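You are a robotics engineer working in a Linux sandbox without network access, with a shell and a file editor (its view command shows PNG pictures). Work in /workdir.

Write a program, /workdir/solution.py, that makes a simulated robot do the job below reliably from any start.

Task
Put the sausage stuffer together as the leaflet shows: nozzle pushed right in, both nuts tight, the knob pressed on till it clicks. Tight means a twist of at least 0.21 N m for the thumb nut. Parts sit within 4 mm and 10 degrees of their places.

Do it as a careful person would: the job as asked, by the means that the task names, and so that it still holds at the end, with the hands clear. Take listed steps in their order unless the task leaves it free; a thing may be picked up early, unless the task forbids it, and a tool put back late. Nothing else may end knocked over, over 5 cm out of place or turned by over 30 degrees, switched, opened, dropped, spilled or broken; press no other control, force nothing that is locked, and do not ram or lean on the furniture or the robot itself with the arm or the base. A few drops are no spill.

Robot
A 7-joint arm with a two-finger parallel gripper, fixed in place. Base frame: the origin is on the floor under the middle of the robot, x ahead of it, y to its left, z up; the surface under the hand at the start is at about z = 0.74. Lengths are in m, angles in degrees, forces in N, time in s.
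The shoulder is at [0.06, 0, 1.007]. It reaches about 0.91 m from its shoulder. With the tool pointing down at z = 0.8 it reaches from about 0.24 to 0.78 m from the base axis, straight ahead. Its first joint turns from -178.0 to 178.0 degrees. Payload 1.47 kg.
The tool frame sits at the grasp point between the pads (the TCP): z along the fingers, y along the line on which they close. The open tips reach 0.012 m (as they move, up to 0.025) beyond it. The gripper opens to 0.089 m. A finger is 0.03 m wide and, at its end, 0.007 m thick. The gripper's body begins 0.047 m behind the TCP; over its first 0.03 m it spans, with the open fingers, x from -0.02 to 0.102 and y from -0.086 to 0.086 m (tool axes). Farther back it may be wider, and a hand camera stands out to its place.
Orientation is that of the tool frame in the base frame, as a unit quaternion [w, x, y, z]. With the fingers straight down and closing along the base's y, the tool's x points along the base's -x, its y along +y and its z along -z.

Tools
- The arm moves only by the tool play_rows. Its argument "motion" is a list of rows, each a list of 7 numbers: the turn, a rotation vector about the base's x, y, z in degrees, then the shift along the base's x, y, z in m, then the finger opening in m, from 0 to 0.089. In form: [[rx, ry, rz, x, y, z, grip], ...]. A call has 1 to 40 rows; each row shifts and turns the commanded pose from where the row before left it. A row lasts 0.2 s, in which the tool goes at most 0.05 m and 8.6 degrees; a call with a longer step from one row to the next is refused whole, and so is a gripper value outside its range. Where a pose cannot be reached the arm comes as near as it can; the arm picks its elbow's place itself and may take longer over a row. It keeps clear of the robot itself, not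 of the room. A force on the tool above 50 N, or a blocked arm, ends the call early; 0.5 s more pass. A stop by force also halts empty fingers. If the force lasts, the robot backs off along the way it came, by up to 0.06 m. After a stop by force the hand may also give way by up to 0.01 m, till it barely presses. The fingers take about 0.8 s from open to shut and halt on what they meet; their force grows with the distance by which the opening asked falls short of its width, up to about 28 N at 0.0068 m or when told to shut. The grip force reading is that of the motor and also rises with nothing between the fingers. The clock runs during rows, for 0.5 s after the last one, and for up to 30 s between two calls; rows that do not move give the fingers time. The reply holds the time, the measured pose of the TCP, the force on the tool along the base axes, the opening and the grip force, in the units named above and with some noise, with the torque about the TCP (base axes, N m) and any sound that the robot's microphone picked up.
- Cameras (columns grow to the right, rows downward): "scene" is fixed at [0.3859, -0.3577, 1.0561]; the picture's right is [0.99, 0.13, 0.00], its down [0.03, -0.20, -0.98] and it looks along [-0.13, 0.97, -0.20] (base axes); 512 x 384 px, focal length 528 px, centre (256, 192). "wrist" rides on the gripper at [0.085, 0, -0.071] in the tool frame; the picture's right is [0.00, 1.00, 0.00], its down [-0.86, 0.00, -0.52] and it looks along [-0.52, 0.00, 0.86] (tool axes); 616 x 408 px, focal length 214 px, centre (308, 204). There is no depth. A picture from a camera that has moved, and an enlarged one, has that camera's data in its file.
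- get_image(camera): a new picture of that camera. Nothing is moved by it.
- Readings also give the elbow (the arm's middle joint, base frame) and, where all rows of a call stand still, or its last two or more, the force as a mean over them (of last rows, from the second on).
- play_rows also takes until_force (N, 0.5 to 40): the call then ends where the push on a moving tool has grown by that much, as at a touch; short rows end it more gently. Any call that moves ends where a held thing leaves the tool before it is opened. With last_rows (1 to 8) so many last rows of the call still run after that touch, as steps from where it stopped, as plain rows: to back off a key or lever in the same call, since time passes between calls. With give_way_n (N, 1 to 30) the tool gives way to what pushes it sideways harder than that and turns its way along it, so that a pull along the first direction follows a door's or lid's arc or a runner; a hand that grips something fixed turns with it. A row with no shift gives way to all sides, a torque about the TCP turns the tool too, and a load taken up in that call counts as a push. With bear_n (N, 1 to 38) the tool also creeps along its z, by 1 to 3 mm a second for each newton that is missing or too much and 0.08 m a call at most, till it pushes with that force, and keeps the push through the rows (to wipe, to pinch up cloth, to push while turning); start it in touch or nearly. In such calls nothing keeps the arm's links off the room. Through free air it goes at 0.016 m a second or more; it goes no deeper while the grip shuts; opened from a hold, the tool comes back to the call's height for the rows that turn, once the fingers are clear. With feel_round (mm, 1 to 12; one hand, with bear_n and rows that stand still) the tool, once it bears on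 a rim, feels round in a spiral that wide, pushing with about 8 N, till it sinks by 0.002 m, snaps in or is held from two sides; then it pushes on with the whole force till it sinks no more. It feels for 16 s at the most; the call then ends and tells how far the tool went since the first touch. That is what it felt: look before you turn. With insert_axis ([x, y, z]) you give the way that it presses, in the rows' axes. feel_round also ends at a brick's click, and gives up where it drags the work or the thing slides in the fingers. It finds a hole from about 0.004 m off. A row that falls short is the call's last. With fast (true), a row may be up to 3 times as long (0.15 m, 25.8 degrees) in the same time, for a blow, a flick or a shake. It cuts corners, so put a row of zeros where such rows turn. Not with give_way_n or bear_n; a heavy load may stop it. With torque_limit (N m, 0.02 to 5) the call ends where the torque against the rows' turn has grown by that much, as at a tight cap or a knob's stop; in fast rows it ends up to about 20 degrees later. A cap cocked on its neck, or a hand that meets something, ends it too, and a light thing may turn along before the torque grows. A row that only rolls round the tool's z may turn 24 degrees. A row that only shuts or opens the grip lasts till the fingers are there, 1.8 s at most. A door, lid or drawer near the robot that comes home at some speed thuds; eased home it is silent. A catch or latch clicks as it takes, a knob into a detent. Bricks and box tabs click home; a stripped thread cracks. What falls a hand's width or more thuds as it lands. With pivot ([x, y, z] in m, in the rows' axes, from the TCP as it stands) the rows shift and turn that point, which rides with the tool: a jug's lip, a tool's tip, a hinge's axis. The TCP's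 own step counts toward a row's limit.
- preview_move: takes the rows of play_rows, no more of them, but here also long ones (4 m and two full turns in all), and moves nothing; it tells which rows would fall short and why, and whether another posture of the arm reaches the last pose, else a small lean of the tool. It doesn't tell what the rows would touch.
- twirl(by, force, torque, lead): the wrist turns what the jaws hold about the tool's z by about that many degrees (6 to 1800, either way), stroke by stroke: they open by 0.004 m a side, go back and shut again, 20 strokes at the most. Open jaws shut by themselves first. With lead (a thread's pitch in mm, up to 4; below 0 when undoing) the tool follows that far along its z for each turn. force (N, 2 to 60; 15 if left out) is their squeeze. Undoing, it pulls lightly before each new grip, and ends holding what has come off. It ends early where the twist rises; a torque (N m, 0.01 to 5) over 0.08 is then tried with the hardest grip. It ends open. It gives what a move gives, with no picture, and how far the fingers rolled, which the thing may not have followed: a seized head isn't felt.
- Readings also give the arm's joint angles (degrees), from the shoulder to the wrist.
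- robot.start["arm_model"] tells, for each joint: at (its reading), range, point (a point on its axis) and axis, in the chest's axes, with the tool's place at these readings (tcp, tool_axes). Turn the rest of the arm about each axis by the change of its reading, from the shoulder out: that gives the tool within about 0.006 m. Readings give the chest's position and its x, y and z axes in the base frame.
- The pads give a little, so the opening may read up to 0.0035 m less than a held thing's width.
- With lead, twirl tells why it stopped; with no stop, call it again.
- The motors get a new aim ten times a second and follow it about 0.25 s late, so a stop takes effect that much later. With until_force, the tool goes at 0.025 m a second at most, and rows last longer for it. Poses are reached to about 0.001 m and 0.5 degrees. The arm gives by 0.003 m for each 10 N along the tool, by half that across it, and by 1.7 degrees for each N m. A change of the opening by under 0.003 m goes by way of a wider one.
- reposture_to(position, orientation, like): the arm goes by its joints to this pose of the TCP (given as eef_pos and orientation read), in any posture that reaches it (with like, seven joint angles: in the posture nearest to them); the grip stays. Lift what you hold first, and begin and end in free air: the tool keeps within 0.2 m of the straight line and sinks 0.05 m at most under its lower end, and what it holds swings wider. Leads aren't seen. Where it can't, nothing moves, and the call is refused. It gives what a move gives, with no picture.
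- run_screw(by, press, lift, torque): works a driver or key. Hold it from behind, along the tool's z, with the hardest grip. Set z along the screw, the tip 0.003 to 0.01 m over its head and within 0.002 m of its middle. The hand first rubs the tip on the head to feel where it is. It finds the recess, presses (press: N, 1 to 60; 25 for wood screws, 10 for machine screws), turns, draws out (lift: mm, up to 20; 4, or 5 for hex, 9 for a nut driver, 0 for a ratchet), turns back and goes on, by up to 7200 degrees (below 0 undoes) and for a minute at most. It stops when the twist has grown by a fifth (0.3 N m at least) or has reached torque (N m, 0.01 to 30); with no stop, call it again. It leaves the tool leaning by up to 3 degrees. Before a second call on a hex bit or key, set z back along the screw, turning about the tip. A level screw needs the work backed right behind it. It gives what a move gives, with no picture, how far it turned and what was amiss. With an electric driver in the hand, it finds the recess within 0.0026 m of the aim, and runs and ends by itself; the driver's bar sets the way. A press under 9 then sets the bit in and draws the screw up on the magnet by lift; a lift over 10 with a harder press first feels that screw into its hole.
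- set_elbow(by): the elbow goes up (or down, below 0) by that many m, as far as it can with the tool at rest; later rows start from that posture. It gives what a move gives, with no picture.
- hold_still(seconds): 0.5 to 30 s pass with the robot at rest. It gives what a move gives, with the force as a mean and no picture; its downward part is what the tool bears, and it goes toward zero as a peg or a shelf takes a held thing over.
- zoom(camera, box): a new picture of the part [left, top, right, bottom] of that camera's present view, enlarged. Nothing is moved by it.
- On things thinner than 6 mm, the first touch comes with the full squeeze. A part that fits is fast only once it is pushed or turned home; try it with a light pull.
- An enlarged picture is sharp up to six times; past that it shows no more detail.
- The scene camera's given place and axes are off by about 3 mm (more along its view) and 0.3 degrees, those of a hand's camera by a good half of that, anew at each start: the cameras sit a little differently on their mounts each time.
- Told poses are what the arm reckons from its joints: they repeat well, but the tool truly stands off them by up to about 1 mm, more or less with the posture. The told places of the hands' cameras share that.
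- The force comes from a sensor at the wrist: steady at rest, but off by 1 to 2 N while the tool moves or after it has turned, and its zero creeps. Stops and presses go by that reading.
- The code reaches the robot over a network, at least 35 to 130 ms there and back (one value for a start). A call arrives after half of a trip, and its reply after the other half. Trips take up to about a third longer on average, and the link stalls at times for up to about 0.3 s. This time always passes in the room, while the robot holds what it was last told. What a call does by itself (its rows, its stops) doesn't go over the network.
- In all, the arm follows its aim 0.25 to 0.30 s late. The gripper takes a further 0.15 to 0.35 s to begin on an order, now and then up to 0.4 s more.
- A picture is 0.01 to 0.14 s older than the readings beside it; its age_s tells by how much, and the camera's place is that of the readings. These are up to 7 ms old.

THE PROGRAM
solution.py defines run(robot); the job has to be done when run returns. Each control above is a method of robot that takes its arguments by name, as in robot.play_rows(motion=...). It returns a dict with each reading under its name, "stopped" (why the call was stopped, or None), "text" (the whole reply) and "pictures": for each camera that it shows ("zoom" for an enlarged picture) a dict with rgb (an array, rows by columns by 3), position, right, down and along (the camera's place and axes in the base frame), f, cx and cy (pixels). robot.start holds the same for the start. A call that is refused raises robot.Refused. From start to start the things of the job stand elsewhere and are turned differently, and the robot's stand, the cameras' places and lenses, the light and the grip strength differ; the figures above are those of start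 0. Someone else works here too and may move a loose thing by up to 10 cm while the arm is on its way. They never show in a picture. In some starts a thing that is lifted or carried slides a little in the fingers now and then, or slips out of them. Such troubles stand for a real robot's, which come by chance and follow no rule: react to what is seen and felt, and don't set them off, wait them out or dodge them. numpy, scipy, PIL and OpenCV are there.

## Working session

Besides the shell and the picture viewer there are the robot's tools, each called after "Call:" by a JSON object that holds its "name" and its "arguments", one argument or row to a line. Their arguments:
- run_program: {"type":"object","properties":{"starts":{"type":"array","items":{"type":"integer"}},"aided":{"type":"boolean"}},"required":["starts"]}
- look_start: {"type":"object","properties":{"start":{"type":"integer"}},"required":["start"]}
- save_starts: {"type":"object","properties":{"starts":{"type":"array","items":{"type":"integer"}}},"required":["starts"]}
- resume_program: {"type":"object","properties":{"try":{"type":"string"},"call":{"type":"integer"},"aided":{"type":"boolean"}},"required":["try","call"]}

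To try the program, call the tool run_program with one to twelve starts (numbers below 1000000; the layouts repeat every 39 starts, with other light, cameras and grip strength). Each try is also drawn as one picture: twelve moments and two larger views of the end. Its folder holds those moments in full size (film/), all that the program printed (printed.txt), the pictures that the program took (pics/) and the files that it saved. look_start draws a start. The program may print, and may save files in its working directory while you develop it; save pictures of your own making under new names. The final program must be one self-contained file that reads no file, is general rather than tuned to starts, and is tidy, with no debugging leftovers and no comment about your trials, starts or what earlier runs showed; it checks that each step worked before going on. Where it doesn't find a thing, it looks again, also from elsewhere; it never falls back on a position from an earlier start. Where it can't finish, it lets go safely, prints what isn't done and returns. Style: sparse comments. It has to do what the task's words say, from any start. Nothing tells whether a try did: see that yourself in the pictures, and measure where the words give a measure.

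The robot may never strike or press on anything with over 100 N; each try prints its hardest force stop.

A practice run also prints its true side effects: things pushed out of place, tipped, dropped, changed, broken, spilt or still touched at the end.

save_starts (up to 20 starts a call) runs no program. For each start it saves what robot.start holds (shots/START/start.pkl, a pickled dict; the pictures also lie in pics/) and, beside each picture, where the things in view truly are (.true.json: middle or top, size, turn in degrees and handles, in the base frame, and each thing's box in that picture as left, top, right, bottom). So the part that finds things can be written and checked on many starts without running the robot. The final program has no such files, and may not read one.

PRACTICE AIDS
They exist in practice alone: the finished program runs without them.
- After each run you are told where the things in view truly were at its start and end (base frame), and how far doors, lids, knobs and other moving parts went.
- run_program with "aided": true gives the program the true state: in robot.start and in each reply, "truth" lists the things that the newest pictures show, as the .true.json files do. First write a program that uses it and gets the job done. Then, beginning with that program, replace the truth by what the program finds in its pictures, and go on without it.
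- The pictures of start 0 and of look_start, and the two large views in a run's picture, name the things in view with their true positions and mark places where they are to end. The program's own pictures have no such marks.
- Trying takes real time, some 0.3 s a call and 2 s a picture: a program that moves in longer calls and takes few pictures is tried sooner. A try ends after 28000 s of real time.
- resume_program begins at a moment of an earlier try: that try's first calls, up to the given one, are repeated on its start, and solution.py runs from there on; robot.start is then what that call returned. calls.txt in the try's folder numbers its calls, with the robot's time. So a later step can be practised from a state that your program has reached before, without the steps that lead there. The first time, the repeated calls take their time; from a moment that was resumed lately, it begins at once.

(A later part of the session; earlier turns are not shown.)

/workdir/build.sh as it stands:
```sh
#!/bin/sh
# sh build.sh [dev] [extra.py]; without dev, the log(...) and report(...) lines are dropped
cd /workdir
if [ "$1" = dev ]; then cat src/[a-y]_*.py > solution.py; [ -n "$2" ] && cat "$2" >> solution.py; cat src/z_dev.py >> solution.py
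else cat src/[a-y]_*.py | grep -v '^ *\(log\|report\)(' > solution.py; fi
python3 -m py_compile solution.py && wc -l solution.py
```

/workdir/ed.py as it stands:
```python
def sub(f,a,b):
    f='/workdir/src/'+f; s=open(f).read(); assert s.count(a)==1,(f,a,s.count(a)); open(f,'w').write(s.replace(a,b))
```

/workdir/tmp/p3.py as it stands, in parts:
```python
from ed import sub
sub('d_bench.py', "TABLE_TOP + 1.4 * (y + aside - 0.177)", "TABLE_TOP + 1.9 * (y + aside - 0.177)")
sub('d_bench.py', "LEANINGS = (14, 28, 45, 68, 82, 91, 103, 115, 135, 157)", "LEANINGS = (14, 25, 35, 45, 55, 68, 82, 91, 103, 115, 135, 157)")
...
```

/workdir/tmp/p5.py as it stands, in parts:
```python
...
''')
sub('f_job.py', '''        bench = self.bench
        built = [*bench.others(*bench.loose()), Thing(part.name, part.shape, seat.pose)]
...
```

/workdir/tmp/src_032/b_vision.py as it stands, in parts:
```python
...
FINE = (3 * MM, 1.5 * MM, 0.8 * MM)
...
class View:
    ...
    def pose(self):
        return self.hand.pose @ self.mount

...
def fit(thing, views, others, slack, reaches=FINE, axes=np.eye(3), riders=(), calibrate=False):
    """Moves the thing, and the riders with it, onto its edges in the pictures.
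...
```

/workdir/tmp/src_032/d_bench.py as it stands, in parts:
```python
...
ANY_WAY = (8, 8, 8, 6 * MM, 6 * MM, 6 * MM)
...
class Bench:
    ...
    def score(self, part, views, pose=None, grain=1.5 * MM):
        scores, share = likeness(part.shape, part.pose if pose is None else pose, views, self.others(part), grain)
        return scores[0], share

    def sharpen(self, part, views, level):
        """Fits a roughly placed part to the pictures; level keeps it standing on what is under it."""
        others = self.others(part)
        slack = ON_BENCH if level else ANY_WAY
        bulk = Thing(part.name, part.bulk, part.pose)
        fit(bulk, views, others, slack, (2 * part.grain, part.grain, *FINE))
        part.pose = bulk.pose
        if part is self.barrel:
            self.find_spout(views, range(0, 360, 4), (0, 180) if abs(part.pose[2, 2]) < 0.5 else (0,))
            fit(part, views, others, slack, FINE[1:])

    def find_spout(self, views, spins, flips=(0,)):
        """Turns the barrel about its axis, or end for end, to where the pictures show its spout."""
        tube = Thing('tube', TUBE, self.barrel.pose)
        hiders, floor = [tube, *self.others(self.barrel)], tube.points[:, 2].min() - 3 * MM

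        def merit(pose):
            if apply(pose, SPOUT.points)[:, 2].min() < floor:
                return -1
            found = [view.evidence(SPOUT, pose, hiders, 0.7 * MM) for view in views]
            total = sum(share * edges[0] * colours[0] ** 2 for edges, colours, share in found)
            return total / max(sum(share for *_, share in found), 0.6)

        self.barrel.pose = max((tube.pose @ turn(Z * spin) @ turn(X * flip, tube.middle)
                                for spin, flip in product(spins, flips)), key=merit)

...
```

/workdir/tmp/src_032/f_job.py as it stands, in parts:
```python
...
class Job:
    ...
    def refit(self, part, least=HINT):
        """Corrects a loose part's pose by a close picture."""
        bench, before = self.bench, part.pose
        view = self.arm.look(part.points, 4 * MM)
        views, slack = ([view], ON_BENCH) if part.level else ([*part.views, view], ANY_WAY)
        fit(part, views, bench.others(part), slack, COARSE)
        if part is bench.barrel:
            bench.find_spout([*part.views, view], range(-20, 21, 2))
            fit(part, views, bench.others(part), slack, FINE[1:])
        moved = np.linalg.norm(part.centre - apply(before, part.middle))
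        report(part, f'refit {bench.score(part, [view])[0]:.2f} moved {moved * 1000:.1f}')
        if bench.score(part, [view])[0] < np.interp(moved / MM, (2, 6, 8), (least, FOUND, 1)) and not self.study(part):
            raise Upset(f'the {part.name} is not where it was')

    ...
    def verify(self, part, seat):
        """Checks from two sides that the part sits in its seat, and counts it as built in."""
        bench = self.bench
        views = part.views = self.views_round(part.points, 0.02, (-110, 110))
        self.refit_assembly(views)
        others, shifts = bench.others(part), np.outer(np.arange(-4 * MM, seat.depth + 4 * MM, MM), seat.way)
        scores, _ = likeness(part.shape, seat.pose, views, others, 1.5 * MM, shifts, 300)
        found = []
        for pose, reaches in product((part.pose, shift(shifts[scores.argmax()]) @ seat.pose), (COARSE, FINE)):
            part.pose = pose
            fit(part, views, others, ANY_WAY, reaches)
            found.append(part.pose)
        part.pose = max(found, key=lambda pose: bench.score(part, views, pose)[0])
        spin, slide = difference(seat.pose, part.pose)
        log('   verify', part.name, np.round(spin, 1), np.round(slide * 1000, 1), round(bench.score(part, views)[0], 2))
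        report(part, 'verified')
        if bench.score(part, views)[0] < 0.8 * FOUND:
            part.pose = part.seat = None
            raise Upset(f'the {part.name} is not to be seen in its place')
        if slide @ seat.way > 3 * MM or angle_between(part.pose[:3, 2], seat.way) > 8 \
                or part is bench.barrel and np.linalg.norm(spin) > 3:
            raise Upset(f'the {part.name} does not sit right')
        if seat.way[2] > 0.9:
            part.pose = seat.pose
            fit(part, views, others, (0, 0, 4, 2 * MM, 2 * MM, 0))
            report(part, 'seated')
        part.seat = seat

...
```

```bash
cd /workdir; export OMP_NUM_THREADS=1 PYTHONPATH=.:$PYTHONPATH; python3 - <<'E'
from ed import sub
sub('d_bench.py', """            self.find_spout(views, range(0, 360, 4), (0, 180) if abs(part.pose[2, 2]) < 0.5 else (0,))
""","""            self.find_spout(views, 4, (0, 180) if abs(part.pose[2, 2]) < 0.5 else (0,))
""")
sub('d_bench.py', "def find_spout(self, views, spins, flips=(0,)):","def find_spout(self, views, step=2, flips=(0,)):")
sub('d_bench.py', "for spin, flip in product(spins, flips)), key=merit)","for spin, flip in product(range(0, 360, step), flips)), key=merit)")
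sub('f_job.py', "bench.find_spout([*part.views, view], range(-20, 21, 2))","bench.find_spout([*part.views, view])")
sub('f_job.py', """        part.pose = max(found, key=lambda pose: bench.score(part, views, pose)[0])
""","""        part.pose = max(found, key=lambda pose: bench.score(part, views, pose)[0])
        if part is bench.barrel:
            bench.find_spout(views)
            fit(part, views, others, ANY_WAY, FINE[1:])
""")
E
cat runs/032_start121/printed.txt | head -30; grep -v "^  #" runs/032_start121/log.txt | awk '/STEP nozzle/,/STEP piston/' | cut -c1-170
```

```text
trying again: the nozzle could not be taken where it lay
trying again: the nozzle is not to be seen in its place
trying again: the part slipped out of the fingers
The stuffer is put together.
STEP nozzle pushed in
   @ piston refit 0.83 moved 0.4 c=[219.1 502.1 837.5] tilt=0.0 yaw=-0.0 ERR=[ 0.1 -0.9  0.5] true tilt=0 yaw=-100.0
   @ piston gripped, 134 edges c=[219.1 502.1 837.5] tilt=0.3 yaw=0.0 ERR=[ 0.1 -1.9 -0.5] true tilt=0 yaw=-100.0
   hold piston 0.96 [0. 0. 0.] [ 0. -0.  0.]
   @ piston held c=[219.5 501.8 853. ] tilt=0.3 yaw=0.0 ERR=[ 0.5 -1.2 -0. ] true tilt=0 yaw=-100.0
   hold piston 0.94 [0. 0. 0.] [ 0. -0.  0.]
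   @ piston held c=[220.  497.1 862.9] tilt=0.3 yaw=0.0 ERR=[-0.  -1.9 -0.1] true tilt=0 yaw=-100.0
   short piston 0.1
   @ piston refit 0.87 moved 0.5 c=[220.6 498.  837.5] tilt=0.0 yaw=-0.0 ERR=[ 0.6 -1.   0.5] true tilt=0 yaw=-99.0
   @ nozzle refit 0.86 moved 2.0 c=[125.  702.1 771.3] tilt=91.5 yaw=-45.1 ERR=[-0.  -1.9  0.3] true tilt=90 yaw=-45.0
   @ nozzle gripped, 67 edges c=[125.  702.1 771.3] tilt=91.5 yaw=-45.1 ERR=[-0.  -1.9  0.3] true tilt=90 yaw=-45.0
   hold nozzle 0.87 [0. 0. 0.] [-0. -0.  0.]
   @ nozzle held c=[124.8 702.1 801.2] tilt=91.5 yaw=-45.1 ERR=[-0.2 -1.9  0.2] true tilt=90 yaw=-45.0
   hold nozzle 0.82 [-0.  0.  0.] [ 0. -0.  0.]
   @ nozzle held c=[156.3 603.2 790.9] tilt=91.2 yaw=-15.4 ERR=[ 1.3 -1.8 -0.1] true tilt=90 yaw=-15.0
   short nozzle 0.9
   @ nozzle candidate 0.72 c=[148.  603.1 767.5] tilt=94.1 yaw=-11.6 ERR=[-0.  -3.9  2.5] true tilt=95 yaw=-15.0
   @ nozzle studied 0.78 c=[148.1 604.  765.4] tilt=94.6 yaw=-11.7 ERR=[ 0.1 -3.   0.4] true tilt=95 yaw=-15.0
   @ piston refit 0.85 moved 0.4 c=[220.8 497.6 837.5] tilt=0.0 yaw=-0.0 ERR=[ 0.8 -1.4  0.5] true tilt=0 yaw=-99.0
   @ piston gripped, 134 edges c=[220.6 497.6 837.5] tilt=0.1 yaw=-0.0 ERR=[-0.4 -2.4 -0.5] true tilt=0 yaw=-99.0
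   hold piston 0.94 [0. 0. 0.] [ 0. -0.  0.]
   @ piston held c=[220.5 497.4 867.9] tilt=0.1 yaw=-0.0 ERR=[ 0.5 -1.6 -0.1] true tilt=0 yaw=-99.0
   hold piston 0.94 [0. 0. 0.] [-0.  0.  0.]
   @ piston held c=[198.5 518.4 862.7] tilt=0.1 yaw=-0.0 ERR=[ 0.5 -2.6 -1.3] true tilt=0 yaw=-99.0
   short piston 0.2
   @ piston refit 0.87 moved 0.2 c=[198.8 519.2 837.5] tilt=0.0 yaw=-0.0 ERR=[-0.2 -1.8  0.5] true tilt=0 yaw=-99.0
   @ nozzle refit 0.86 moved 2.5 c=[148.9 605.5 767.2] tilt=97.9 yaw=-12.2 ERR=[ 0.9 -1.5  2.2] true tilt=95 yaw=-15.0
   @ nozzle refit 0.82 moved 0.1 c=[149.  605.3 767.3] tilt=98.1 yaw=-12.4 ERR=[ 1.  -1.7  2.3] true tilt=95 yaw=-15.0
   @ nozzle gripped, 95 edges c=[148.7 605.4 767.3] tilt=98.1 yaw=-12.2 ERR=[ 0.7 -1.6  1.3] true tilt=95 yaw=-14.0
   hold nozzle 0.95 [ 0. -0. -0.] [ 0. -0.  0.]
   @ nozzle held c=[149.4 605.4 797.5] tilt=98.1 yaw=-12.2 ERR=[ 1.4 -1.6  1.5] true tilt=95 yaw=-14.0
   hold nozzle 0.69 [0.1 0.3 2.5] [-4.7  2.  10.9]
   @ nozzle held c=[265.8 462.8 785.9] tilt=89.7 yaw=-47.6 ERR=[-1.2 10.8 20.9] true tilt=95 yaw=-45.0
   @ frame assembly 0.47 0.11 c=[347.2 542.8 830.5] tilt=0.0 yaw=-45.0 ERR=[ 1.2 -1.2  0.5] true tilt=0 yaw=-45.0
   @ barrel as base c=[338.8 534.2 823. ] tilt=0.0 yaw=-45.2 ERR=[ 0.8 -1.8  0. ] true tilt=0 yaw=-45.0
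   @ frame assembly 0.68 0.22 c=[346.  543.2 830.5] tilt=0.0 yaw=-44.9 ERR=[ 0.  -0.8  0.5] true tilt=0 yaw=-45.0
   verify nozzle [ 5.3 -5.6  0.1] [ 6.2  2.  -2.4] 0.03
   @ nozzle verified c=[297.3 490.4 779.8] tilt=97.7 yaw=-45.1 ERR=[24.3 45.4 14.8] true tilt=95 yaw=-39.0
   @ nozzle candidate 0.62 c=[271.5 443.1 767.6] tilt=94.8 yaw=-51.5 ERR=[-1.5 -1.9  2.6] true tilt=95 yaw=-39.0
   @ nozzle studied 0.74 c=[270.9 443.2 765.9] tilt=94.8 yaw=-51.6 ERR=[-2.1 -1.8  0.9] true tilt=95 yaw=-39.0
   @ nozzle refit 0.75 moved 0.1 c=[271.  443.2 765.9] tilt=94.9 yaw=-51.6 ERR=[-2.  -1.8  0.9] true tilt=95 yaw=-39.0
   @ nozzle gripped, 63 edges c=[271.5 442.7 765.9] tilt=94.9 yaw=-51.7 ERR=[-1.5 -3.3  0.9] true tilt=95 yaw=-37.0
   hold nozzle 0.97 [-0. -0. -0.] [ 0.  0. -0.]
   @ nozzle held c=[270.9 442.8 795.4] tilt=95.0 yaw=-51.7 ERR=[-1.1 -3.2  0.4] true tilt=95 yaw=-37.0
   hold nozzle 0.97 [ 0. -0.  0.] [ 0.  0. -0.]
   @ nozzle held c=[267.9 464.4 797.4] tilt=90.1 yaw=-44.9 ERR=[-1.1 -2.6  0.4] true tilt=90 yaw=-43.0
   @ frame assembly 0.85 0.10 c=[347.1 542.6 830.5] tilt=0.0 yaw=-45.2 ERR=[ 1.1 -1.4  0.5] true tilt=0 yaw=-45.0
   @ barrel as base c=[338.5 534.  823. ] tilt=0.0 yaw=-45.4 ERR=[ 0.5 -2.   0. ] true tilt=0 yaw=-45.0
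   short nozzle -0.8
   @ frame assembly 0.65 0.24 c=[346.3 542.9 830.5] tilt=0.0 yaw=-45.0 ERR=[ 0.3 -1.1  0.5] true tilt=0 yaw=-45.0
   verify nozzle [ 2.8 -3.1  0.4] [ 0.2  0.3 -0.2] 0.76
   @ nozzle verified c=[291.3 487.9 784.7] tilt=94.2 yaw=-44.8 ERR=[-1.7 -3.1  0.7] true tilt=94 yaw=-30.0
STEP piston in the barrel
```

```bash
cd /workdir; cat src/c_arm.py; cat src/e_plan.py
```

```text
# ---------------------------------------------------------------- the arm

SHOULDER = np.array([0.06, 0, 1.007])
UPPER_ARM, FOREARM, WRIST_OFFSET, HAND_LENGTH = 0.2977, 0.3512, 0.076, 0.247
WIDE_OPEN = 0.088
TOUCH = 6


class Failure(Exception):
    """The job cannot be finished."""


class Upset(Exception):
    """A step went wrong in a way that a new look and a new try may mend."""


class Slip(Upset):
    """The part is not in the fingers."""


class Jam(Upset):
    """The part does not come back out of its seat."""


def tool_pose(position, azimuth, lean=0):
    """Fingers down, camera side toward azimuth, finger tips swung toward that side by lean."""
    azimuth, lean = np.broadcast_arrays(azimuth, lean)
    angles = np.stack([azimuth, -lean, np.full(lean.shape, 180)], -1)
    pose = np.tile(np.eye(4), lean.shape + (1, 1))
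    rotations = Rotation.from_euler('ZYX', angles.reshape(-1, 3), degrees=True)
    pose[..., :3, :3] = rotations.as_matrix().reshape(lean.shape + (3, 3))
    pose[..., :3, 3] = position
    return pose


def heading(azimuth):
    return np.stack([np.cos(np.radians(azimuth)), np.sin(np.radians(azimuth)), 0 * azimuth], -1)


def station(pose):
    """A tool pose as seen from the shoulder: radius, bearing, height, camera side, lean."""
    arm = pose[..., :3, 3] - SHOULDER
    azimuth = bearing(pose[..., :3, 1]) + 90
    lean = np.degrees(np.arctan2((pose[..., :3, 2] * heading(azimuth)).sum(-1), -pose[..., 2, 2]))
    return np.stack([np.hypot(arm[..., 0], arm[..., 1]), bearing(arm), pose[..., 2, 3],
                     wrap(azimuth - bearing(arm)), lean], -1)


def at_station(stations):
    radius, direction, height, side, lean = np.moveaxis(stations, -1, 0)
    position = SHOULDER * [1, 1, 0] + heading(direction) * radius[..., None] + Z * height[..., None]
    return tool_pose(position, direction + side, lean)


def posture(pose):
    """Joint angles with the elbow straight up, and a strain that passes 1 where that posture fails."""
    def about(axis, a, b):
        return np.degrees(np.arctan2((np.cross(a, b) * axis).sum(-1), (a * b).sum(-1)))

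    fingers = pose[..., :3, 2]
    flange = pose[..., :3, 3] - HAND_LENGTH * fingers - SHOULDER
    offset = unit(flange * [1, 1, 0])
    for _ in range(6):
        wrist = flange - WRIST_OFFSET * offset
        span, flat = np.linalg.norm(wrist, axis=-1), np.hypot(wrist[..., 0], wrist[..., 1])
        rise = np.degrees(np.arctan2(wrist[..., 2], flat))
        at_wrist, at_shoulder = (np.degrees(np.arccos(np.clip((a * a + span ** 2 - b * b) / (2 * a * span), -1, 1)))
                                 for a, b in ((FOREARM, UPPER_ARM), (UPPER_ARM, FOREARM)))
        pitch = np.radians(rise - at_wrist - 12.75)[..., None]
        forearm = heading(bearing(wrist)) * np.cos(pitch) + Z * np.sin(pitch)
        hinge = unit(np.cross(forearm, fingers))
        offset = np.cross(fingers, hinge)
    q2 = 90 - rise - at_shoulder - 10.15
    q5 = about(forearm, heading(bearing(wrist) + 90), hinge)
    q6 = angle_between(forearm, fingers)
    q7 = about(fingers, offset, pose[..., :3, 0])
    joints = np.stack([bearing(wrist), q2, 0 * q2, at_wrist + at_shoulder + 22.9, q5, q6, q7], -1)
    camera = pose[..., :3, 3] + pose[..., :3, :3] @ np.array([0.1, 0, -0.07]) - SHOULDER
    limits = [(span - 0.60) / 0.043, (0.19 - span) / 0.05, (0.16 - flat) / 0.05, (24 - q6) / 12, (abs(q5) - 60) / 35,
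              (abs(q7) - 150) / 28, (0.16 - np.hypot(camera[..., 0], camera[..., 1])) / 0.06]
    return joints, np.maximum(np.max(limits, 0), 0)


class Arm:
    """Moves the robot and takes its pictures."""

    def __init__(self, robot):
        self.robot, self.reading = robot, robot.start
        self.aim, self.opening = self.pose, WIDE_OPEN
        self.clicked = False
        self.wrist_view, self.scene_view = (
            View(picture, inverse(self.pose) @ camera_pose(picture), self.hand)
            for picture in (robot.start['pictures']['wrist'], robot.start['pictures']['scene']))

    @property
    def pose(self):
        pose = shift(self.reading['eef_pos'])
        pose[:3, :3] = Rotation.from_quat(np.roll(self.reading['orientation'], -1)).as_matrix()
        return pose

    @property
    def width(self):
        return self.reading['grip_width']

    @property
    def hand(self):
        return hand_at(self.pose, self.width)

    def look(self, points=None, margin=0):
        """A new picture from the hand, enlarged round the points if any are given."""
        whole = self.wrist_view
        if points is None:
            return View(self.robot.get_image(camera='wrist')['pictures']['wrist'], whole.mount, self.hand)
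        points = np.reshape(points, (-1, 1, 3)) + margin * np.r_[np.eye(3), -np.eye(3)]
        pixels = whole.project(apply(whole.hand.pose @ inverse(self.pose), points))[0].clip(0, whole.size)
        low, high = pixels.min((0, 1)) - 8, pixels.max((0, 1)) + 8
        half = whole.size / 2 * np.clip(((high - low) / whole.size).max(), 1 / 6, 1)
        middle = ((low + high) / 2).clip(half, whole.size - half)
        box = np.r_[middle - half, middle + half].clip(0, np.tile(whole.size, 2))
        return View(self.robot.zoom(camera='wrist', box=box.tolist())['pictures']['zoom'], whole.mount, self.hand)

    def call(self, control, **arguments):
        """Runs one of the robot's controls; True if it was cut short."""
        self.reading = getattr(self.robot, control)(**arguments)
        stopped, text = self.reading['stopped'] or '', self.reading['text']
        cut_short = bool(stopped) or 'out of reach' in text
        self.clicked |= bool(re.search('heard:.*(snap|click)', text))
        if cut_short or control != 'play_rows' or 'bear_n' in arguments:
            self.aim = self.pose
        if 'left the tool' in stopped:
            raise Slip('the part slipped out of the fingers')
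        if 'passed its limit' in stopped or 'blocked' in stopped:
            raise Upset(stopped)
        return cut_short

    def play(self, steps, **options):
        """Plays steps (turn and shift); True if they were cut short."""
        rows = [[*map(float, step), float(self.opening)] for step in steps]
        return any(self.call('play_rows', motion=rows[i:i + 40], **options) for i in range(0, len(rows), 40))

    def follow(self, poses, stride=0.035, rest=0, **options):
        steps = []
        for pose in poses:
            spin, slide = difference(self.aim, pose)
            count = int(max(np.linalg.norm(slide) / stride, np.linalg.norm(spin) / 8.3)) + 1
            steps += [np.r_[spin, slide] / count] * count
            self.aim = pose
        return self.play(steps + [np.zeros(6)] * rest, **options)

    def nudge(self, by, stride=0.012):
        self.follow([shift(by) @ self.aim], stride, rest=1)

    def place_exactly(self, pose):
        self.follow([pose], 0.015, rest=1)
        slide = difference(self.pose, pose)[1]
        if 0.8 * MM < np.linalg.norm(slide) < 5 * MM:
            self.play([np.r_[0, 0, 0, 0.7 * slide], np.zeros(6)])

    def feel(self, by, force=TOUCH, stride=0.004):
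        """Shifts the tool until it meets something; True if it did."""
        return self.follow([shift(by) @ self.aim], stride, until_force=force)

    def grip(self, opening):
        self.opening = min(opening, WIDE_OPEN)
        self.play([np.zeros(6)])

    def unwind(self, position, side):
        """Rolls the upright tool round to that camera side, the way that the last joint allows."""
        azimuth = bearing(self.aim[:3, 1]) + 90
        by_joint = self.reading['joint angles'][6] + side
        roll = by_joint + wrap(bearing(position - SHOULDER) + side - azimuth - by_joint)
        self.follow(tool_pose(position, azimuth + roll * np.linspace(0, 1, int(abs(roll) / 8) + 2)), rest=1)

    @property
    def elbow_swing(self):
        return abs(self.reading['joint angles'][2])

    def raise_elbow(self):
        before = 93
        while 30 < self.elbow_swing < before - 3:
            before = self.elbow_swing
            self.call('set_elbow', by=0.3)

    def repose(self, pose):
        """Goes to pose by the joints, ending with the elbow up, if the robot finds a way."""
        quaternion = np.roll(Rotation.from_matrix(pose[:3, :3]).as_quat(), 1)
        with suppress(self.robot.Refused):
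            self.call('reposture_to', position=pose[:3, 3].tolist(), orientation=quaternion.tolist(),
                      like=posture(pose)[0].tolist())


# ---------------------------------------------------------------- planning

CRUISE, CLEAR = 0.975, 1.06
LEANS = (0, 10, -10, 20, -20, 30, -30, 45, -45, 60, -60)
ANY_TURN = tuple(range(0, 360, 15))


class Seat(NamedTuple):
    """Where a part goes: its pose on a base, how deep it slides in along its z, and equally good turns about a pivot.

    makeshift: the part only has to be got there somehow, the way up that it is.
    """
    base: Thing
    offset: np.ndarray
    depth: float = 0
    turns: tuple = ANY_TURN
    pivot: np.ndarray = np.zeros(3)
    makeshift: bool = False

    @property
    def pose(self):
        return self.base.pose @ self.offset

    @property
    def way(self):
        return self.pose[:3, 2] if self.depth else Z

    def turned(self, spin):
        return self._replace(offset=turn(Z * spin, apply(self.offset, self.pivot)) @ self.offset, turns=(0,))


class Grip(NamedTuple):
    """A way to take a part, with the tool's lean where it is set down and how far it will drop there."""
    pick: np.ndarray
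    width: float
    lean: float
    drop: float
    cost: float


class Plan(NamedTuple):
    pick: np.ndarray
    width: float
    opening: float
    seat: Seat


def facing(pose):
    """The bearing of a standing part's x axis or of a lying part's z axis."""
    return np.where(abs(pose[..., 2, 2]) > 0.95, bearing(pose[..., :3, 0]), bearing(pose[..., :3, 2]))


class Planner:
    """Chooses grips and routes that keep the hand and its load clear of everything on the bench."""

    def __init__(self, bench):
        self.bench = bench

    def path(self, stops, bodies, obstacles, margin, floor):
        """Tool poses by way of these stations, no higher than need be. bodies: what moves, in the tool frame."""
        stations = []
        for first, last in zip(stops, stops[1:]):
            sweep, length = last - first, np.linalg.norm((at_station(last) - at_station(first))[:2, 3])
            stations += [*np.linspace(first, last, int(max(length / 0.02, abs(sweep[1] + sweep[3]) / 8, abs(sweep[4]) / 6)) + 2)]
        stations = np.array(stations)
        needs = [self.bench.rise([Thing(body.name, body.shape, pose @ body.pose) for body in bodies], obstacles, margin, margin)
                 for pose in at_station(stations)]
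        heights = np.maximum(stations[:, 2] + needs, max(min(stops[0][2], stops[-1][2]), floor))
        apart = abs(np.arange(len(heights))[:, None] - np.arange(len(heights)))
        heights = (heights - 0.025 * np.maximum(apart - 1, 0)).max(1)
        stations[:, 2] = np.minimum(np.maximum.accumulate(heights), np.maximum.accumulate(heights[::-1])[::-1])
        return at_station(stations)

    def detours(self, start, goal):
        """Lists of stations by which to go along the board instead of straight."""
        board, ends = self.bench.board.pose, np.array([station(start), station(goal)])
        for lane in np.arange(-0.12, 0.13, 0.03):
            corners = apply(board, apply(inverse(board), np.array([start, goal])[:, :3, 3]) * X + Y * lane)
            first, last = (np.c_[np.tile(corner[:2], (2, 1)), ends[:, 2:]] for corner in station(tool_pose(corners, [0, 0])))
            yield from ([corner] for corner in (*first, *last))
            yield from ([first[i], last[j]] for i, j in ((0, 0), (0, 1), (1, 1)))

    def hazard(self, poses, load):
        """How long the load is carried how high; that counts most near the table's front edge."""
        rows = np.maximum(np.linalg.norm(np.diff(poses[:, :3, 3], axis=0), axis=1) / 0.025,
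                          turn_between(poses[1:], poses[:-1]) / 8)
        points = np.array([apply(inverse(self.bench.board.pose) @ pose, load.points) for pose in poses])
        harm = (points[..., 2].min(1) + 0.005) * np.interp(points[..., 1].mean(1), (-0.15, 0.05, 0.11, 0.15), (5, 1, 1, 2))
        return rows @ (harm[1:] + harm[:-1])

    def route(self, start, goal, opening, load=None, hold=None, lowest=0, thorough=False):
        """Tool poses from start to goal; None if the arm cannot do it. thorough: seek the lowest way for the load."""
        first, last = station(start), station(goal)
        if np.linalg.norm(difference(start, goal)[1][:2]) < 0.012 and turn_between(start, goal) < 8:
            return [goal]
        bodies = [hand_at(np.eye(4), opening)] + ([Thing('load', load.shape, hold)] if load else [])
        ways = [[], *(self.detours(start, goal) if thorough else [])]
        most_strain = max(1, posture(start)[1] + 0.05)
        for margin, floor in ((0.028, lowest), (0.02, 0), (0.013, 0), (0.007, 0))[bool(load):]:
            paths = (self.path([first, *way, last], bodies, self.bench.others(load), margin, floor) for way in ways)
            paths = [np.array([start, *poses, goal]) for poses in paths if posture(poses)[1].max() < most_strain]
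            if paths:
                return [*min(paths, key=lambda poses: thorough and self.hazard(poses, bodies[-1]))[1:]]
        return None

    def home(self, pose, hang=0):
        """An easy upright pose high over the given one, with room under it for a load that hangs that far."""
        return self.lookout(pose[:3, 3], CLEAR + hang, np.clip(station(pose)[3], -100, 100))

    def hover(self, part, pick, opening):
        """The pose over the pick with the finger tips just above the part."""
        return raised(pick, part.points[:, 2].max() + 0.02 - hand_at(pick, opening).points[:, 2].min())

    def grips(self, part, tilt):
        """The proper grips on the part that let it be set down at the tilt."""
        axis, upright = part.pose[:3, 2], abs(part.pose[2, 2]) > 0.95
        azimuths = bearing(part.pose[:3, 0 if part.oblong else 2]) + np.array([0, 180])
        if part.oblong and abs(part.pose[2, 1]) > 0.3:
            return
        if not part.oblong and abs(axis[2]) > 0.99:
            azimuths = ANY_TURN
        alongs = (0,) if upright or part is self.bench.nozzle else np.array([0, 5, -5, 10, -10]) * MM
        corners = hand_shape(round(part.width / MM)).edges[:, 0]
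        reach = finger_reach(part.width)
        for held, azimuth in product(part.held[:1] if upright else part.held, azimuths):
            line = apply(part.pose, np.outer(np.linspace(*held, 12), Z))
            slope = np.degrees(np.arctan2(axis @ heading(azimuth), axis[2]))
            for swung, lean in product({round(wrap(slope - tilt), 3), round(wrap(slope + tilt), 3)}, LEANS):
                righting = abs(swung) > 15
                if abs(lean + swung) > 64 or abs(lean) > 45 and not righting:
                    continue
                new_up = Z @ turn(heading(azimuth - 90) * swung)[:3, :3]
                for along, drop in product(alongs, (0, 5 * MM)[:1 + righting]):
                    pose = tool_pose(line.mean(0) + axis * along, azimuth, lean) @ shift(Z * (0.02 - reach))
                    if righting:
                        low = (part.points @ new_up).min() - (apply(pose, corners) @ new_up).min()
                        pose = shift(new_up * max(low + 2 * MM - drop, 0)) @ pose
                    points = apply(pose, corners)
                    pose = raised(pose, max((self.bench.ground(points, 2 * MM, 2 * MM) + 2.5 * MM - points[:, 2]).max(), 0))
                    x, _, z = apply(inverse(pose), line).T
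                    covered = ((abs(x) < 0.014) & (z < reach - 1.5 * MM)).mean() * np.ptp(held)
                    off_balance = abs(held.mean() - part.held[-1].mean())
                    if covered > 4.5 * MM:
                        yield Grip(pose, part.width, lean + swung, drop,
                                   2 * ramp(covered, 10 * MM, 4 * MM) + 20 * (abs(along) + off_balance) + 100 * drop)

    def pinches(self, part):
        """Grips on any two opposite spots of the part that the fingers can get at."""
        points, found = thin(part.points, 900), []
        frames = tool_pose(points.mean(0), facing(part.pose) + np.array(ANY_TURN)[:, None], LEANS[:9]).reshape(-1, 4, 4)
        for frame in frames[posture(frames)[1] < 1]:
            (x, y, z), lean = apply(inverse(frame), points).T, station(frame)[4]
            for middle, tip in product(np.arange(x.min(), x.max(), 0.004), np.arange(z.min() + 0.004, z.max(), 0.003)[:14]):
                cover = np.minimum(0.015 - abs(x - middle), tip - z)
                low, high = y[cover > -MM].min(initial=1), y[cover > -MM].max(initial=-1)
                left, right = (np.nonzero((cover > 3 * MM) & (abs(y - side) < 0.7 * MM))[0] for side in (low, high))
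                if 0.01 < high - low < 0.07 and len(left) and len(right):
                    skew = np.hypot(x[left, None] - x[right], z[left, None] - z[right]).min() / (high - low)
                    pose = frame @ shift([middle, (low + high) / 2, tip - finger_reach(high - low)])
                    cost = (8 * skew + 30 * np.hypot(x[left].mean(), (low + high) / 2)
                            + 3 * ramp(min(cover[left].max(), cover[right].max()), 9 * MM, 3 * MM))
                    found += [Grip(pose, high - low, lean, 0, cost)] * int(skew < 0.4)
        obstacles = self.bench.others(part)
        return islice((grip for grip in sorted(found, key=lambda grip: grip.cost + 0.03 * abs(grip.lean))
                       if self.bench.rise([hand_at(grip.pick, grip.width + 0.01)], [], 2 * MM, 1.5 * MM) <= 0
                       and self.room([grip.pick], grip.width, obstacles, part)[1]), 200)

    def room(self, tools, width, obstacles, load=None):
        """The cost of how near the open hand comes to the obstacles, and the opening to use."""
        for cost, spare, margin in ((0, 20, 12), (0.5, 16, 7), (1.5, 10, 3)):
            opening = min(width + spare * MM, WIDE_OPEN)
            if all(self.bench.rise([hand_at(tool, opening)], obstacles, margin * MM, 0.5 * MM) <= 0 for tool in tools) \
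                    and (load is None or self.bench.rise([hand_at(tools[0], opening)], [load], MM, 0.5 * MM) <= 0):
                return cost, opening
        return np.inf, None

    def plan(self, part, seats, tool):
        """The best way to bring the part to one of the seats, or None. tool: where the hand is now."""
        grips = seats and list(self.pinches(part) if seats[0].makeshift else
                               self.grips(part, angle_between(seats[0].pose[:3, 2], Z)))
        if not grips:
            return None
        picks, widths, leans, drops, costs = (np.array(column) for column in zip(*grips))
        holds = inverse(picks) @ part.pose
        hovers = np.array([self.hover(part, grip.pick, grip.width) for grip in grips])
        strain = np.maximum(posture(picks)[1], posture(hovers)[1])
        costs = costs + np.where(strain < 1, 2 * strain ** 2, np.inf) + 0.03 * (abs(station(picks)[:, 4]) + abs(leans))
        costs += 0.001 * (abs(station(picks)[:, 3] - station(tool)[3]) + 1.5 * abs(station(picks)[:, 3]))
        costs -= 0.7 * (turn_between(hovers, tool) < 6) * (np.linalg.norm((hovers - tool)[:, :3, 3], axis=1) < 0.01)
        costs += sum(3 * (turn_between(picks, missed) < 35) for missed in part.missed_grips)
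        if part is self.bench.barrel:
            costs += 2 * ramp(angle_between(picks[:, :3, 0] * [1, 1, 0], -part.pose[:3, 1]), 90, 150)

        spots = [seat.turned(spin) for seat in seats for spin in seat.turns]
        targets = np.array([spot.pose for spot in spots])
        azimuths = facing(targets) - facing(tool_pose(np.zeros(3), 0, leans) @ holds)[:, None]
        places = tool_pose(np.zeros(3), azimuths, leans[:, None])
        places[..., :3, 3] = targets[:, :3, 3] - (places @ holds[:, None])[..., :3, 3]
        places[..., 2, 3] += drops[:, None]
        entries = places.copy()
        entries[..., :3, 3] += seats[0].way * (seats[0].depth + 0.015)
        strain = np.maximum(posture(places)[1], posture(entries)[1])
        costs = costs[:, None] + np.where(strain < 1, 2 * strain ** 2, np.inf)
        costs += 0.001 * (abs(station(places)[..., 3] - station(picks)[:, 3:4]) + abs(station(places)[..., 3]))
        costs += np.linalg.norm(targets[:, :3, 3] - part.centre, axis=1)

        obstacles = self.bench.others(part)
        loose = self.bench.loose(part) if seats[0].depth else obstacles
        at_pick, best, best_cost, tests, routes = {}, None, np.inf, 0, 0
        for i, j in zip(*np.unravel_index(np.argsort(costs, axis=None), costs.shape)):
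            if costs[i, j] >= best_cost or tests > 500 or routes > 25:
                break
            if i not in at_pick:
                at_pick[i] = self.room([picks[i]], widths[i], obstacles, part)
                if at_pick[i][1] and not self.route(self.home(hovers[i]), hovers[i], at_pick[i][1]):
                    at_pick[i] = np.inf, None
            cost, opening = costs[i, j] + at_pick[i][0], at_pick[i][1]
            if cost >= best_cost:
                continue
            tests += 1
            cost += self.room([places[i, j], entries[i, j]], widths[i], obstacles)[0]
            loads = [Thing('load', part.shape, pose @ holds[i]) for pose in (places[i, j], entries[i, j])]
            if cost >= best_cost or self.bench.rise(loads, loose, 8 * MM, -2 * MM) > 0:
                continue
            routes += 1
            if self.route(picks[i], entries[i, j], widths[i], part, holds[i]):
                seat = spots[j]._replace(offset=inverse(spots[j].base.pose) @ raised(loads[0].pose, -drops[i]))
                best, best_cost = Plan(picks[i], widths[i], opening, seat), cost
        return best

    def feasible(self, part, seats, tool, cleared):
        """Whether there would be a plan with the cleared parts out of the way."""
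        poses = [other.pose for other in cleared]
        for other in cleared:
            other.pose = None
        plan = self.plan(part, seats, tool)
        for other, pose in zip(cleared, poses):
            other.pose = pose
        return plan is not None

    def corridor(self):
        """Points along the way by which the nozzle comes in."""
        return apply(self.bench.frame.pose, np.outer(np.linspace(0.05, 0.165, 12), -Y))

    def parking(self, part, tilt=None, avoid=()):
        """Free seats on the board for the part at the given tilt, or else just as it lies."""
        board, middle = self.bench.board, part.bulk.bounds[0]
        rotation = part.pose if tilt is None else turn(X * tilt) @ turn(Z * 90 * (tilt > 0))
        rotation = shift(-apply(rotation, middle)) @ rotation
        outline = apply(rotation, part.shape.points)
        extent = np.hypot(outline[:, 0], outline[:, 1]).max()
        taken = np.concatenate([self.corridor(), *(thing.points[::3] for thing in (*self.bench.others(part), *avoid))])
        choices = []
        for x in np.arange(-0.39, 0.4, 0.03):
            for y in np.arange(-0.09, 0.1, 0.03):
                spot = apply(board.pose, np.array([x, y, 0]))
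                gap = np.linalg.norm((taken - spot)[:, :2], axis=1).min() - min(extent, 0.06)
                radius = np.linalg.norm((spot - SHOULDER)[:2])
                if gap > 0.02 and abs(y) + extent < 0.15 and abs(x) + extent < 0.43:
                    cost = np.linalg.norm(spot - part.centre) + 8 * max(0.07 - gap, 0) + 3 * max(abs(radius - 0.45) - 0.09, 0)
                    choices.append((cost, x, y))
        return [Seat(board, shift([x, y, -outline[:, 2].min()]) @ rotation, pivot=middle, makeshift=tilt is None)
                for _, x, y in sorted(choices)[:12:2]]

    def stages(self, part, seats, tool):
        """Seats on the board from which the part, left the way up that it is, can be brought to the seats."""
        now, found = part.pose, []
        for seat, spin in product(self.parking(part, part.resting_tilt)[:3], range(0, 360, 30)):
            part.pose = seat.turned(spin).pose
            if len(found) < 8 and self.feasible(part, seats, tool, self.bench.loose(part)):
                found.append(seat.turned(spin))
        part.pose = now
        return found

    def within_grasp(self, part, obstacles):
        return any(posture(pose)[1] < 1 and self.room([pose], part.width, obstacles)[0] < 1
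                   for pose, *_ in self.grips(part, part.resting_tilt))

    def slides(self, part):
        """Shifts by which the part can slide, those that end most in the open first."""
        bench, points, choices = self.bench, thin(part.points, 300), []
        obstacles = bench.others(part)
        cloud = np.concatenate([thing.points for thing in obstacles])
        for way in heading(np.array(ANY_TURN) + facing(part.pose)):
            rolling = (not part.level) * np.linalg.norm(np.cross(way, part.pose[:3, 2]))
            for by in np.outer(np.arange(0.01, 0.16, 0.01), way):
                if min(thing.gaps(points + by).min() for thing in (bench.board, *obstacles)) < -3 * MM:
                    break
                room = min(np.linalg.norm((cloud - part.centre - by)[:, :2], axis=1).min(), 0.08)
                edge = max(abs(apply(inverse(bench.board.pose), part.centre + by)[1]) - 0.09, 0)
                if by @ way > 0.025:
                    choices.append((by @ way * (1 + 2 * rolling) - 3 * room + 4 * edge, *by))
        return np.array(sorted(choices)).reshape(-1, 4)[::2, 1:]

    def drag(self, part):
        """A pose for the shut fingers on top of the part and a shift that draws it into the open; or None."""
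        if np.ptp(part.points[:, 2]) > 0.07:
            return None
        obstacles, corners = self.bench.others(part), hand_shape(0).edges[:, 0]
        length = part.pose[:3, :3] @ (np.ptp(part.shape.points, axis=0) * (X if part.oblong else Z))

        def free(pose):
            return posture(pose)[1] < 1 and self.bench.rise([hand_at(pose, 0)], obstacles, 3 * MM, 2 * MM) <= 0

        starts = []
        for lean, along, azimuth in product(LEANS[:9], (0, 0.3, -0.3), ANY_TURN[::2]):
            pose = tool_pose(np.zeros(3), azimuth + facing(part.pose), lean)
            points = apply(pose, corners)
            pose = shift(part.centre + along * length - points[points[:, 2] < points[:, 2].min() + MM].mean(0)) @ pose
            pose = raised(pose, self.bench.rise([hand_at(pose, 0)], [part], 0, 0))
            starts += [pose] * int(free(pose))
        for by, start in product(self.slides(part), starts):
            hover = self.hover(part, start, 0)
            if all(free(shift(by * share) @ start) for share in np.linspace(1, 0.1, 8)) and self.route(self.home(hover), hover, 0):
                return start, by
        return None

    def lookout(self, point, height, side, lean=0):
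        """A pose over the point, or as near to that as the arm comes with ease."""
        radius, direction = station(tool_pose(point, 0))[:2]
        height = max([height] + [thing.points[:, 2].max() + 0.045 for thing in self.bench.others()])
        detours = sorted(np.arange(-0.4, 0.3, 0.02), key=abs)
        poses = at_station(np.array([(radius + detour, direction, height, side, lean) for detour in detours]))
        return poses[np.argmax(posture(poses)[1] < 0.6)]
```

```bash
cd /workdir; sh build.sh; awk 'length>120 {print FILENAME":"FNR": "length}' solution.py | wc -l; awk 'length>120 {print FNR": "$0}' solution.py; python3 -m pyflakes solution.py 2>&1 | head; grep -n "#" solution.py | grep -v "# ---"
```

```text
1879 solution.py
15
386:             edges = [ramp(slopes[i] - slopes[i - self.BINS // 2], 0.004, 0.022) * ramp(slopes[i] / (steepest + 1e-6), 0.15, 0.6)
478:             rows.append(np.c_[np.cross(points - thing.centre, world) @ axes, world @ axes, -np.cross(local, push), -push])
794:         self.parts = [self.frame, self.crossbar, self.barrel, self.piston, self.nozzle, self.knob, self.ring, *self.nuts]
952:         score = (score + 2 * likeness(part.shape, part.pose, views, self.others(part), 1.5 * MM, most=200, contours=False)[0][0]) / 3
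954:         return score * ramp(share, 0.15, 0.6) - np.dot(oddities, (0.03 * (part.tilts[0] == 0), 0.02, 0.03, 0.15)), part.pose
1066:             stations += [*np.linspace(first, last, int(max(length / 0.02, abs(sweep[1] + sweep[3]) / 8, abs(sweep[4]) / 6)) + 2)]
1068:         needs = [self.bench.rise([Thing(body.name, body.shape, pose @ body.pose) for body in bodies], obstacles, margin, margin)
1081:             first, last = (np.c_[np.tile(corner[:2], (2, 1)), ends[:, 2:]] for corner in station(tool_pose(corners, [0, 0])))
1090:         harm = (points[..., 2].min(1) + 0.005) * np.interp(points[..., 1].mean(1), (-0.15, 0.05, 0.11, 0.15), (5, 1, 1, 2))
1141:                     pose = raised(pose, max((self.bench.ground(points, 2 * MM, 2 * MM) + 2.5 * MM - points[:, 2]).max(), 0))
1155:             for middle, tip in product(np.arange(x.min(), x.max(), 0.004), np.arange(z.min() + 0.004, z.max(), 0.003)[:14]):
1262:                     cost = np.linalg.norm(spot - part.centre) + 8 * max(0.07 - gap, 0) + 3 * max(abs(radius - 0.45) - 0.09, 0)
1316:             if all(free(shift(by * share) @ start) for share in np.linspace(1, 0.1, 8)) and self.route(self.home(hover), hover, 0):
1658:             pose[:3, :3], pose[:3, 3] = squared, pose[:3, 3] + seat.way * cocked * np.hypot(*load.shape.points.T[:2]).max()
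1849:             ('crossbar on the posts', self.install, bench.crossbar, Seat(frame, shift(Z * 125 * MM), 60 * MM, (0, 180))),
python3.13: No module named pyflakes
114:        self.edges = np.zeros((0, 4, 3))     # point, tangent, normals of the two faces
115:        self.flanks = np.zeros((0, 9))       # centre, axis, radius, normal (outward, along)
116:        self.skin = np.zeros((0, 7))         # point, normal, colour
795:        self.mishap = np.full(3, np.inf)    # where the hand was when something last went wrong
1334:SURVEYS = (     # the camera's height, side and stops along the board, and the score that will do
1345:        self.load = None        # the part in the fingers
1346:        self.hold = None        # its pose in the tool frame
1347:        self.span = None        # its width between the pads
1348:        self.imprint = None     # how it looked when it was gripped
```

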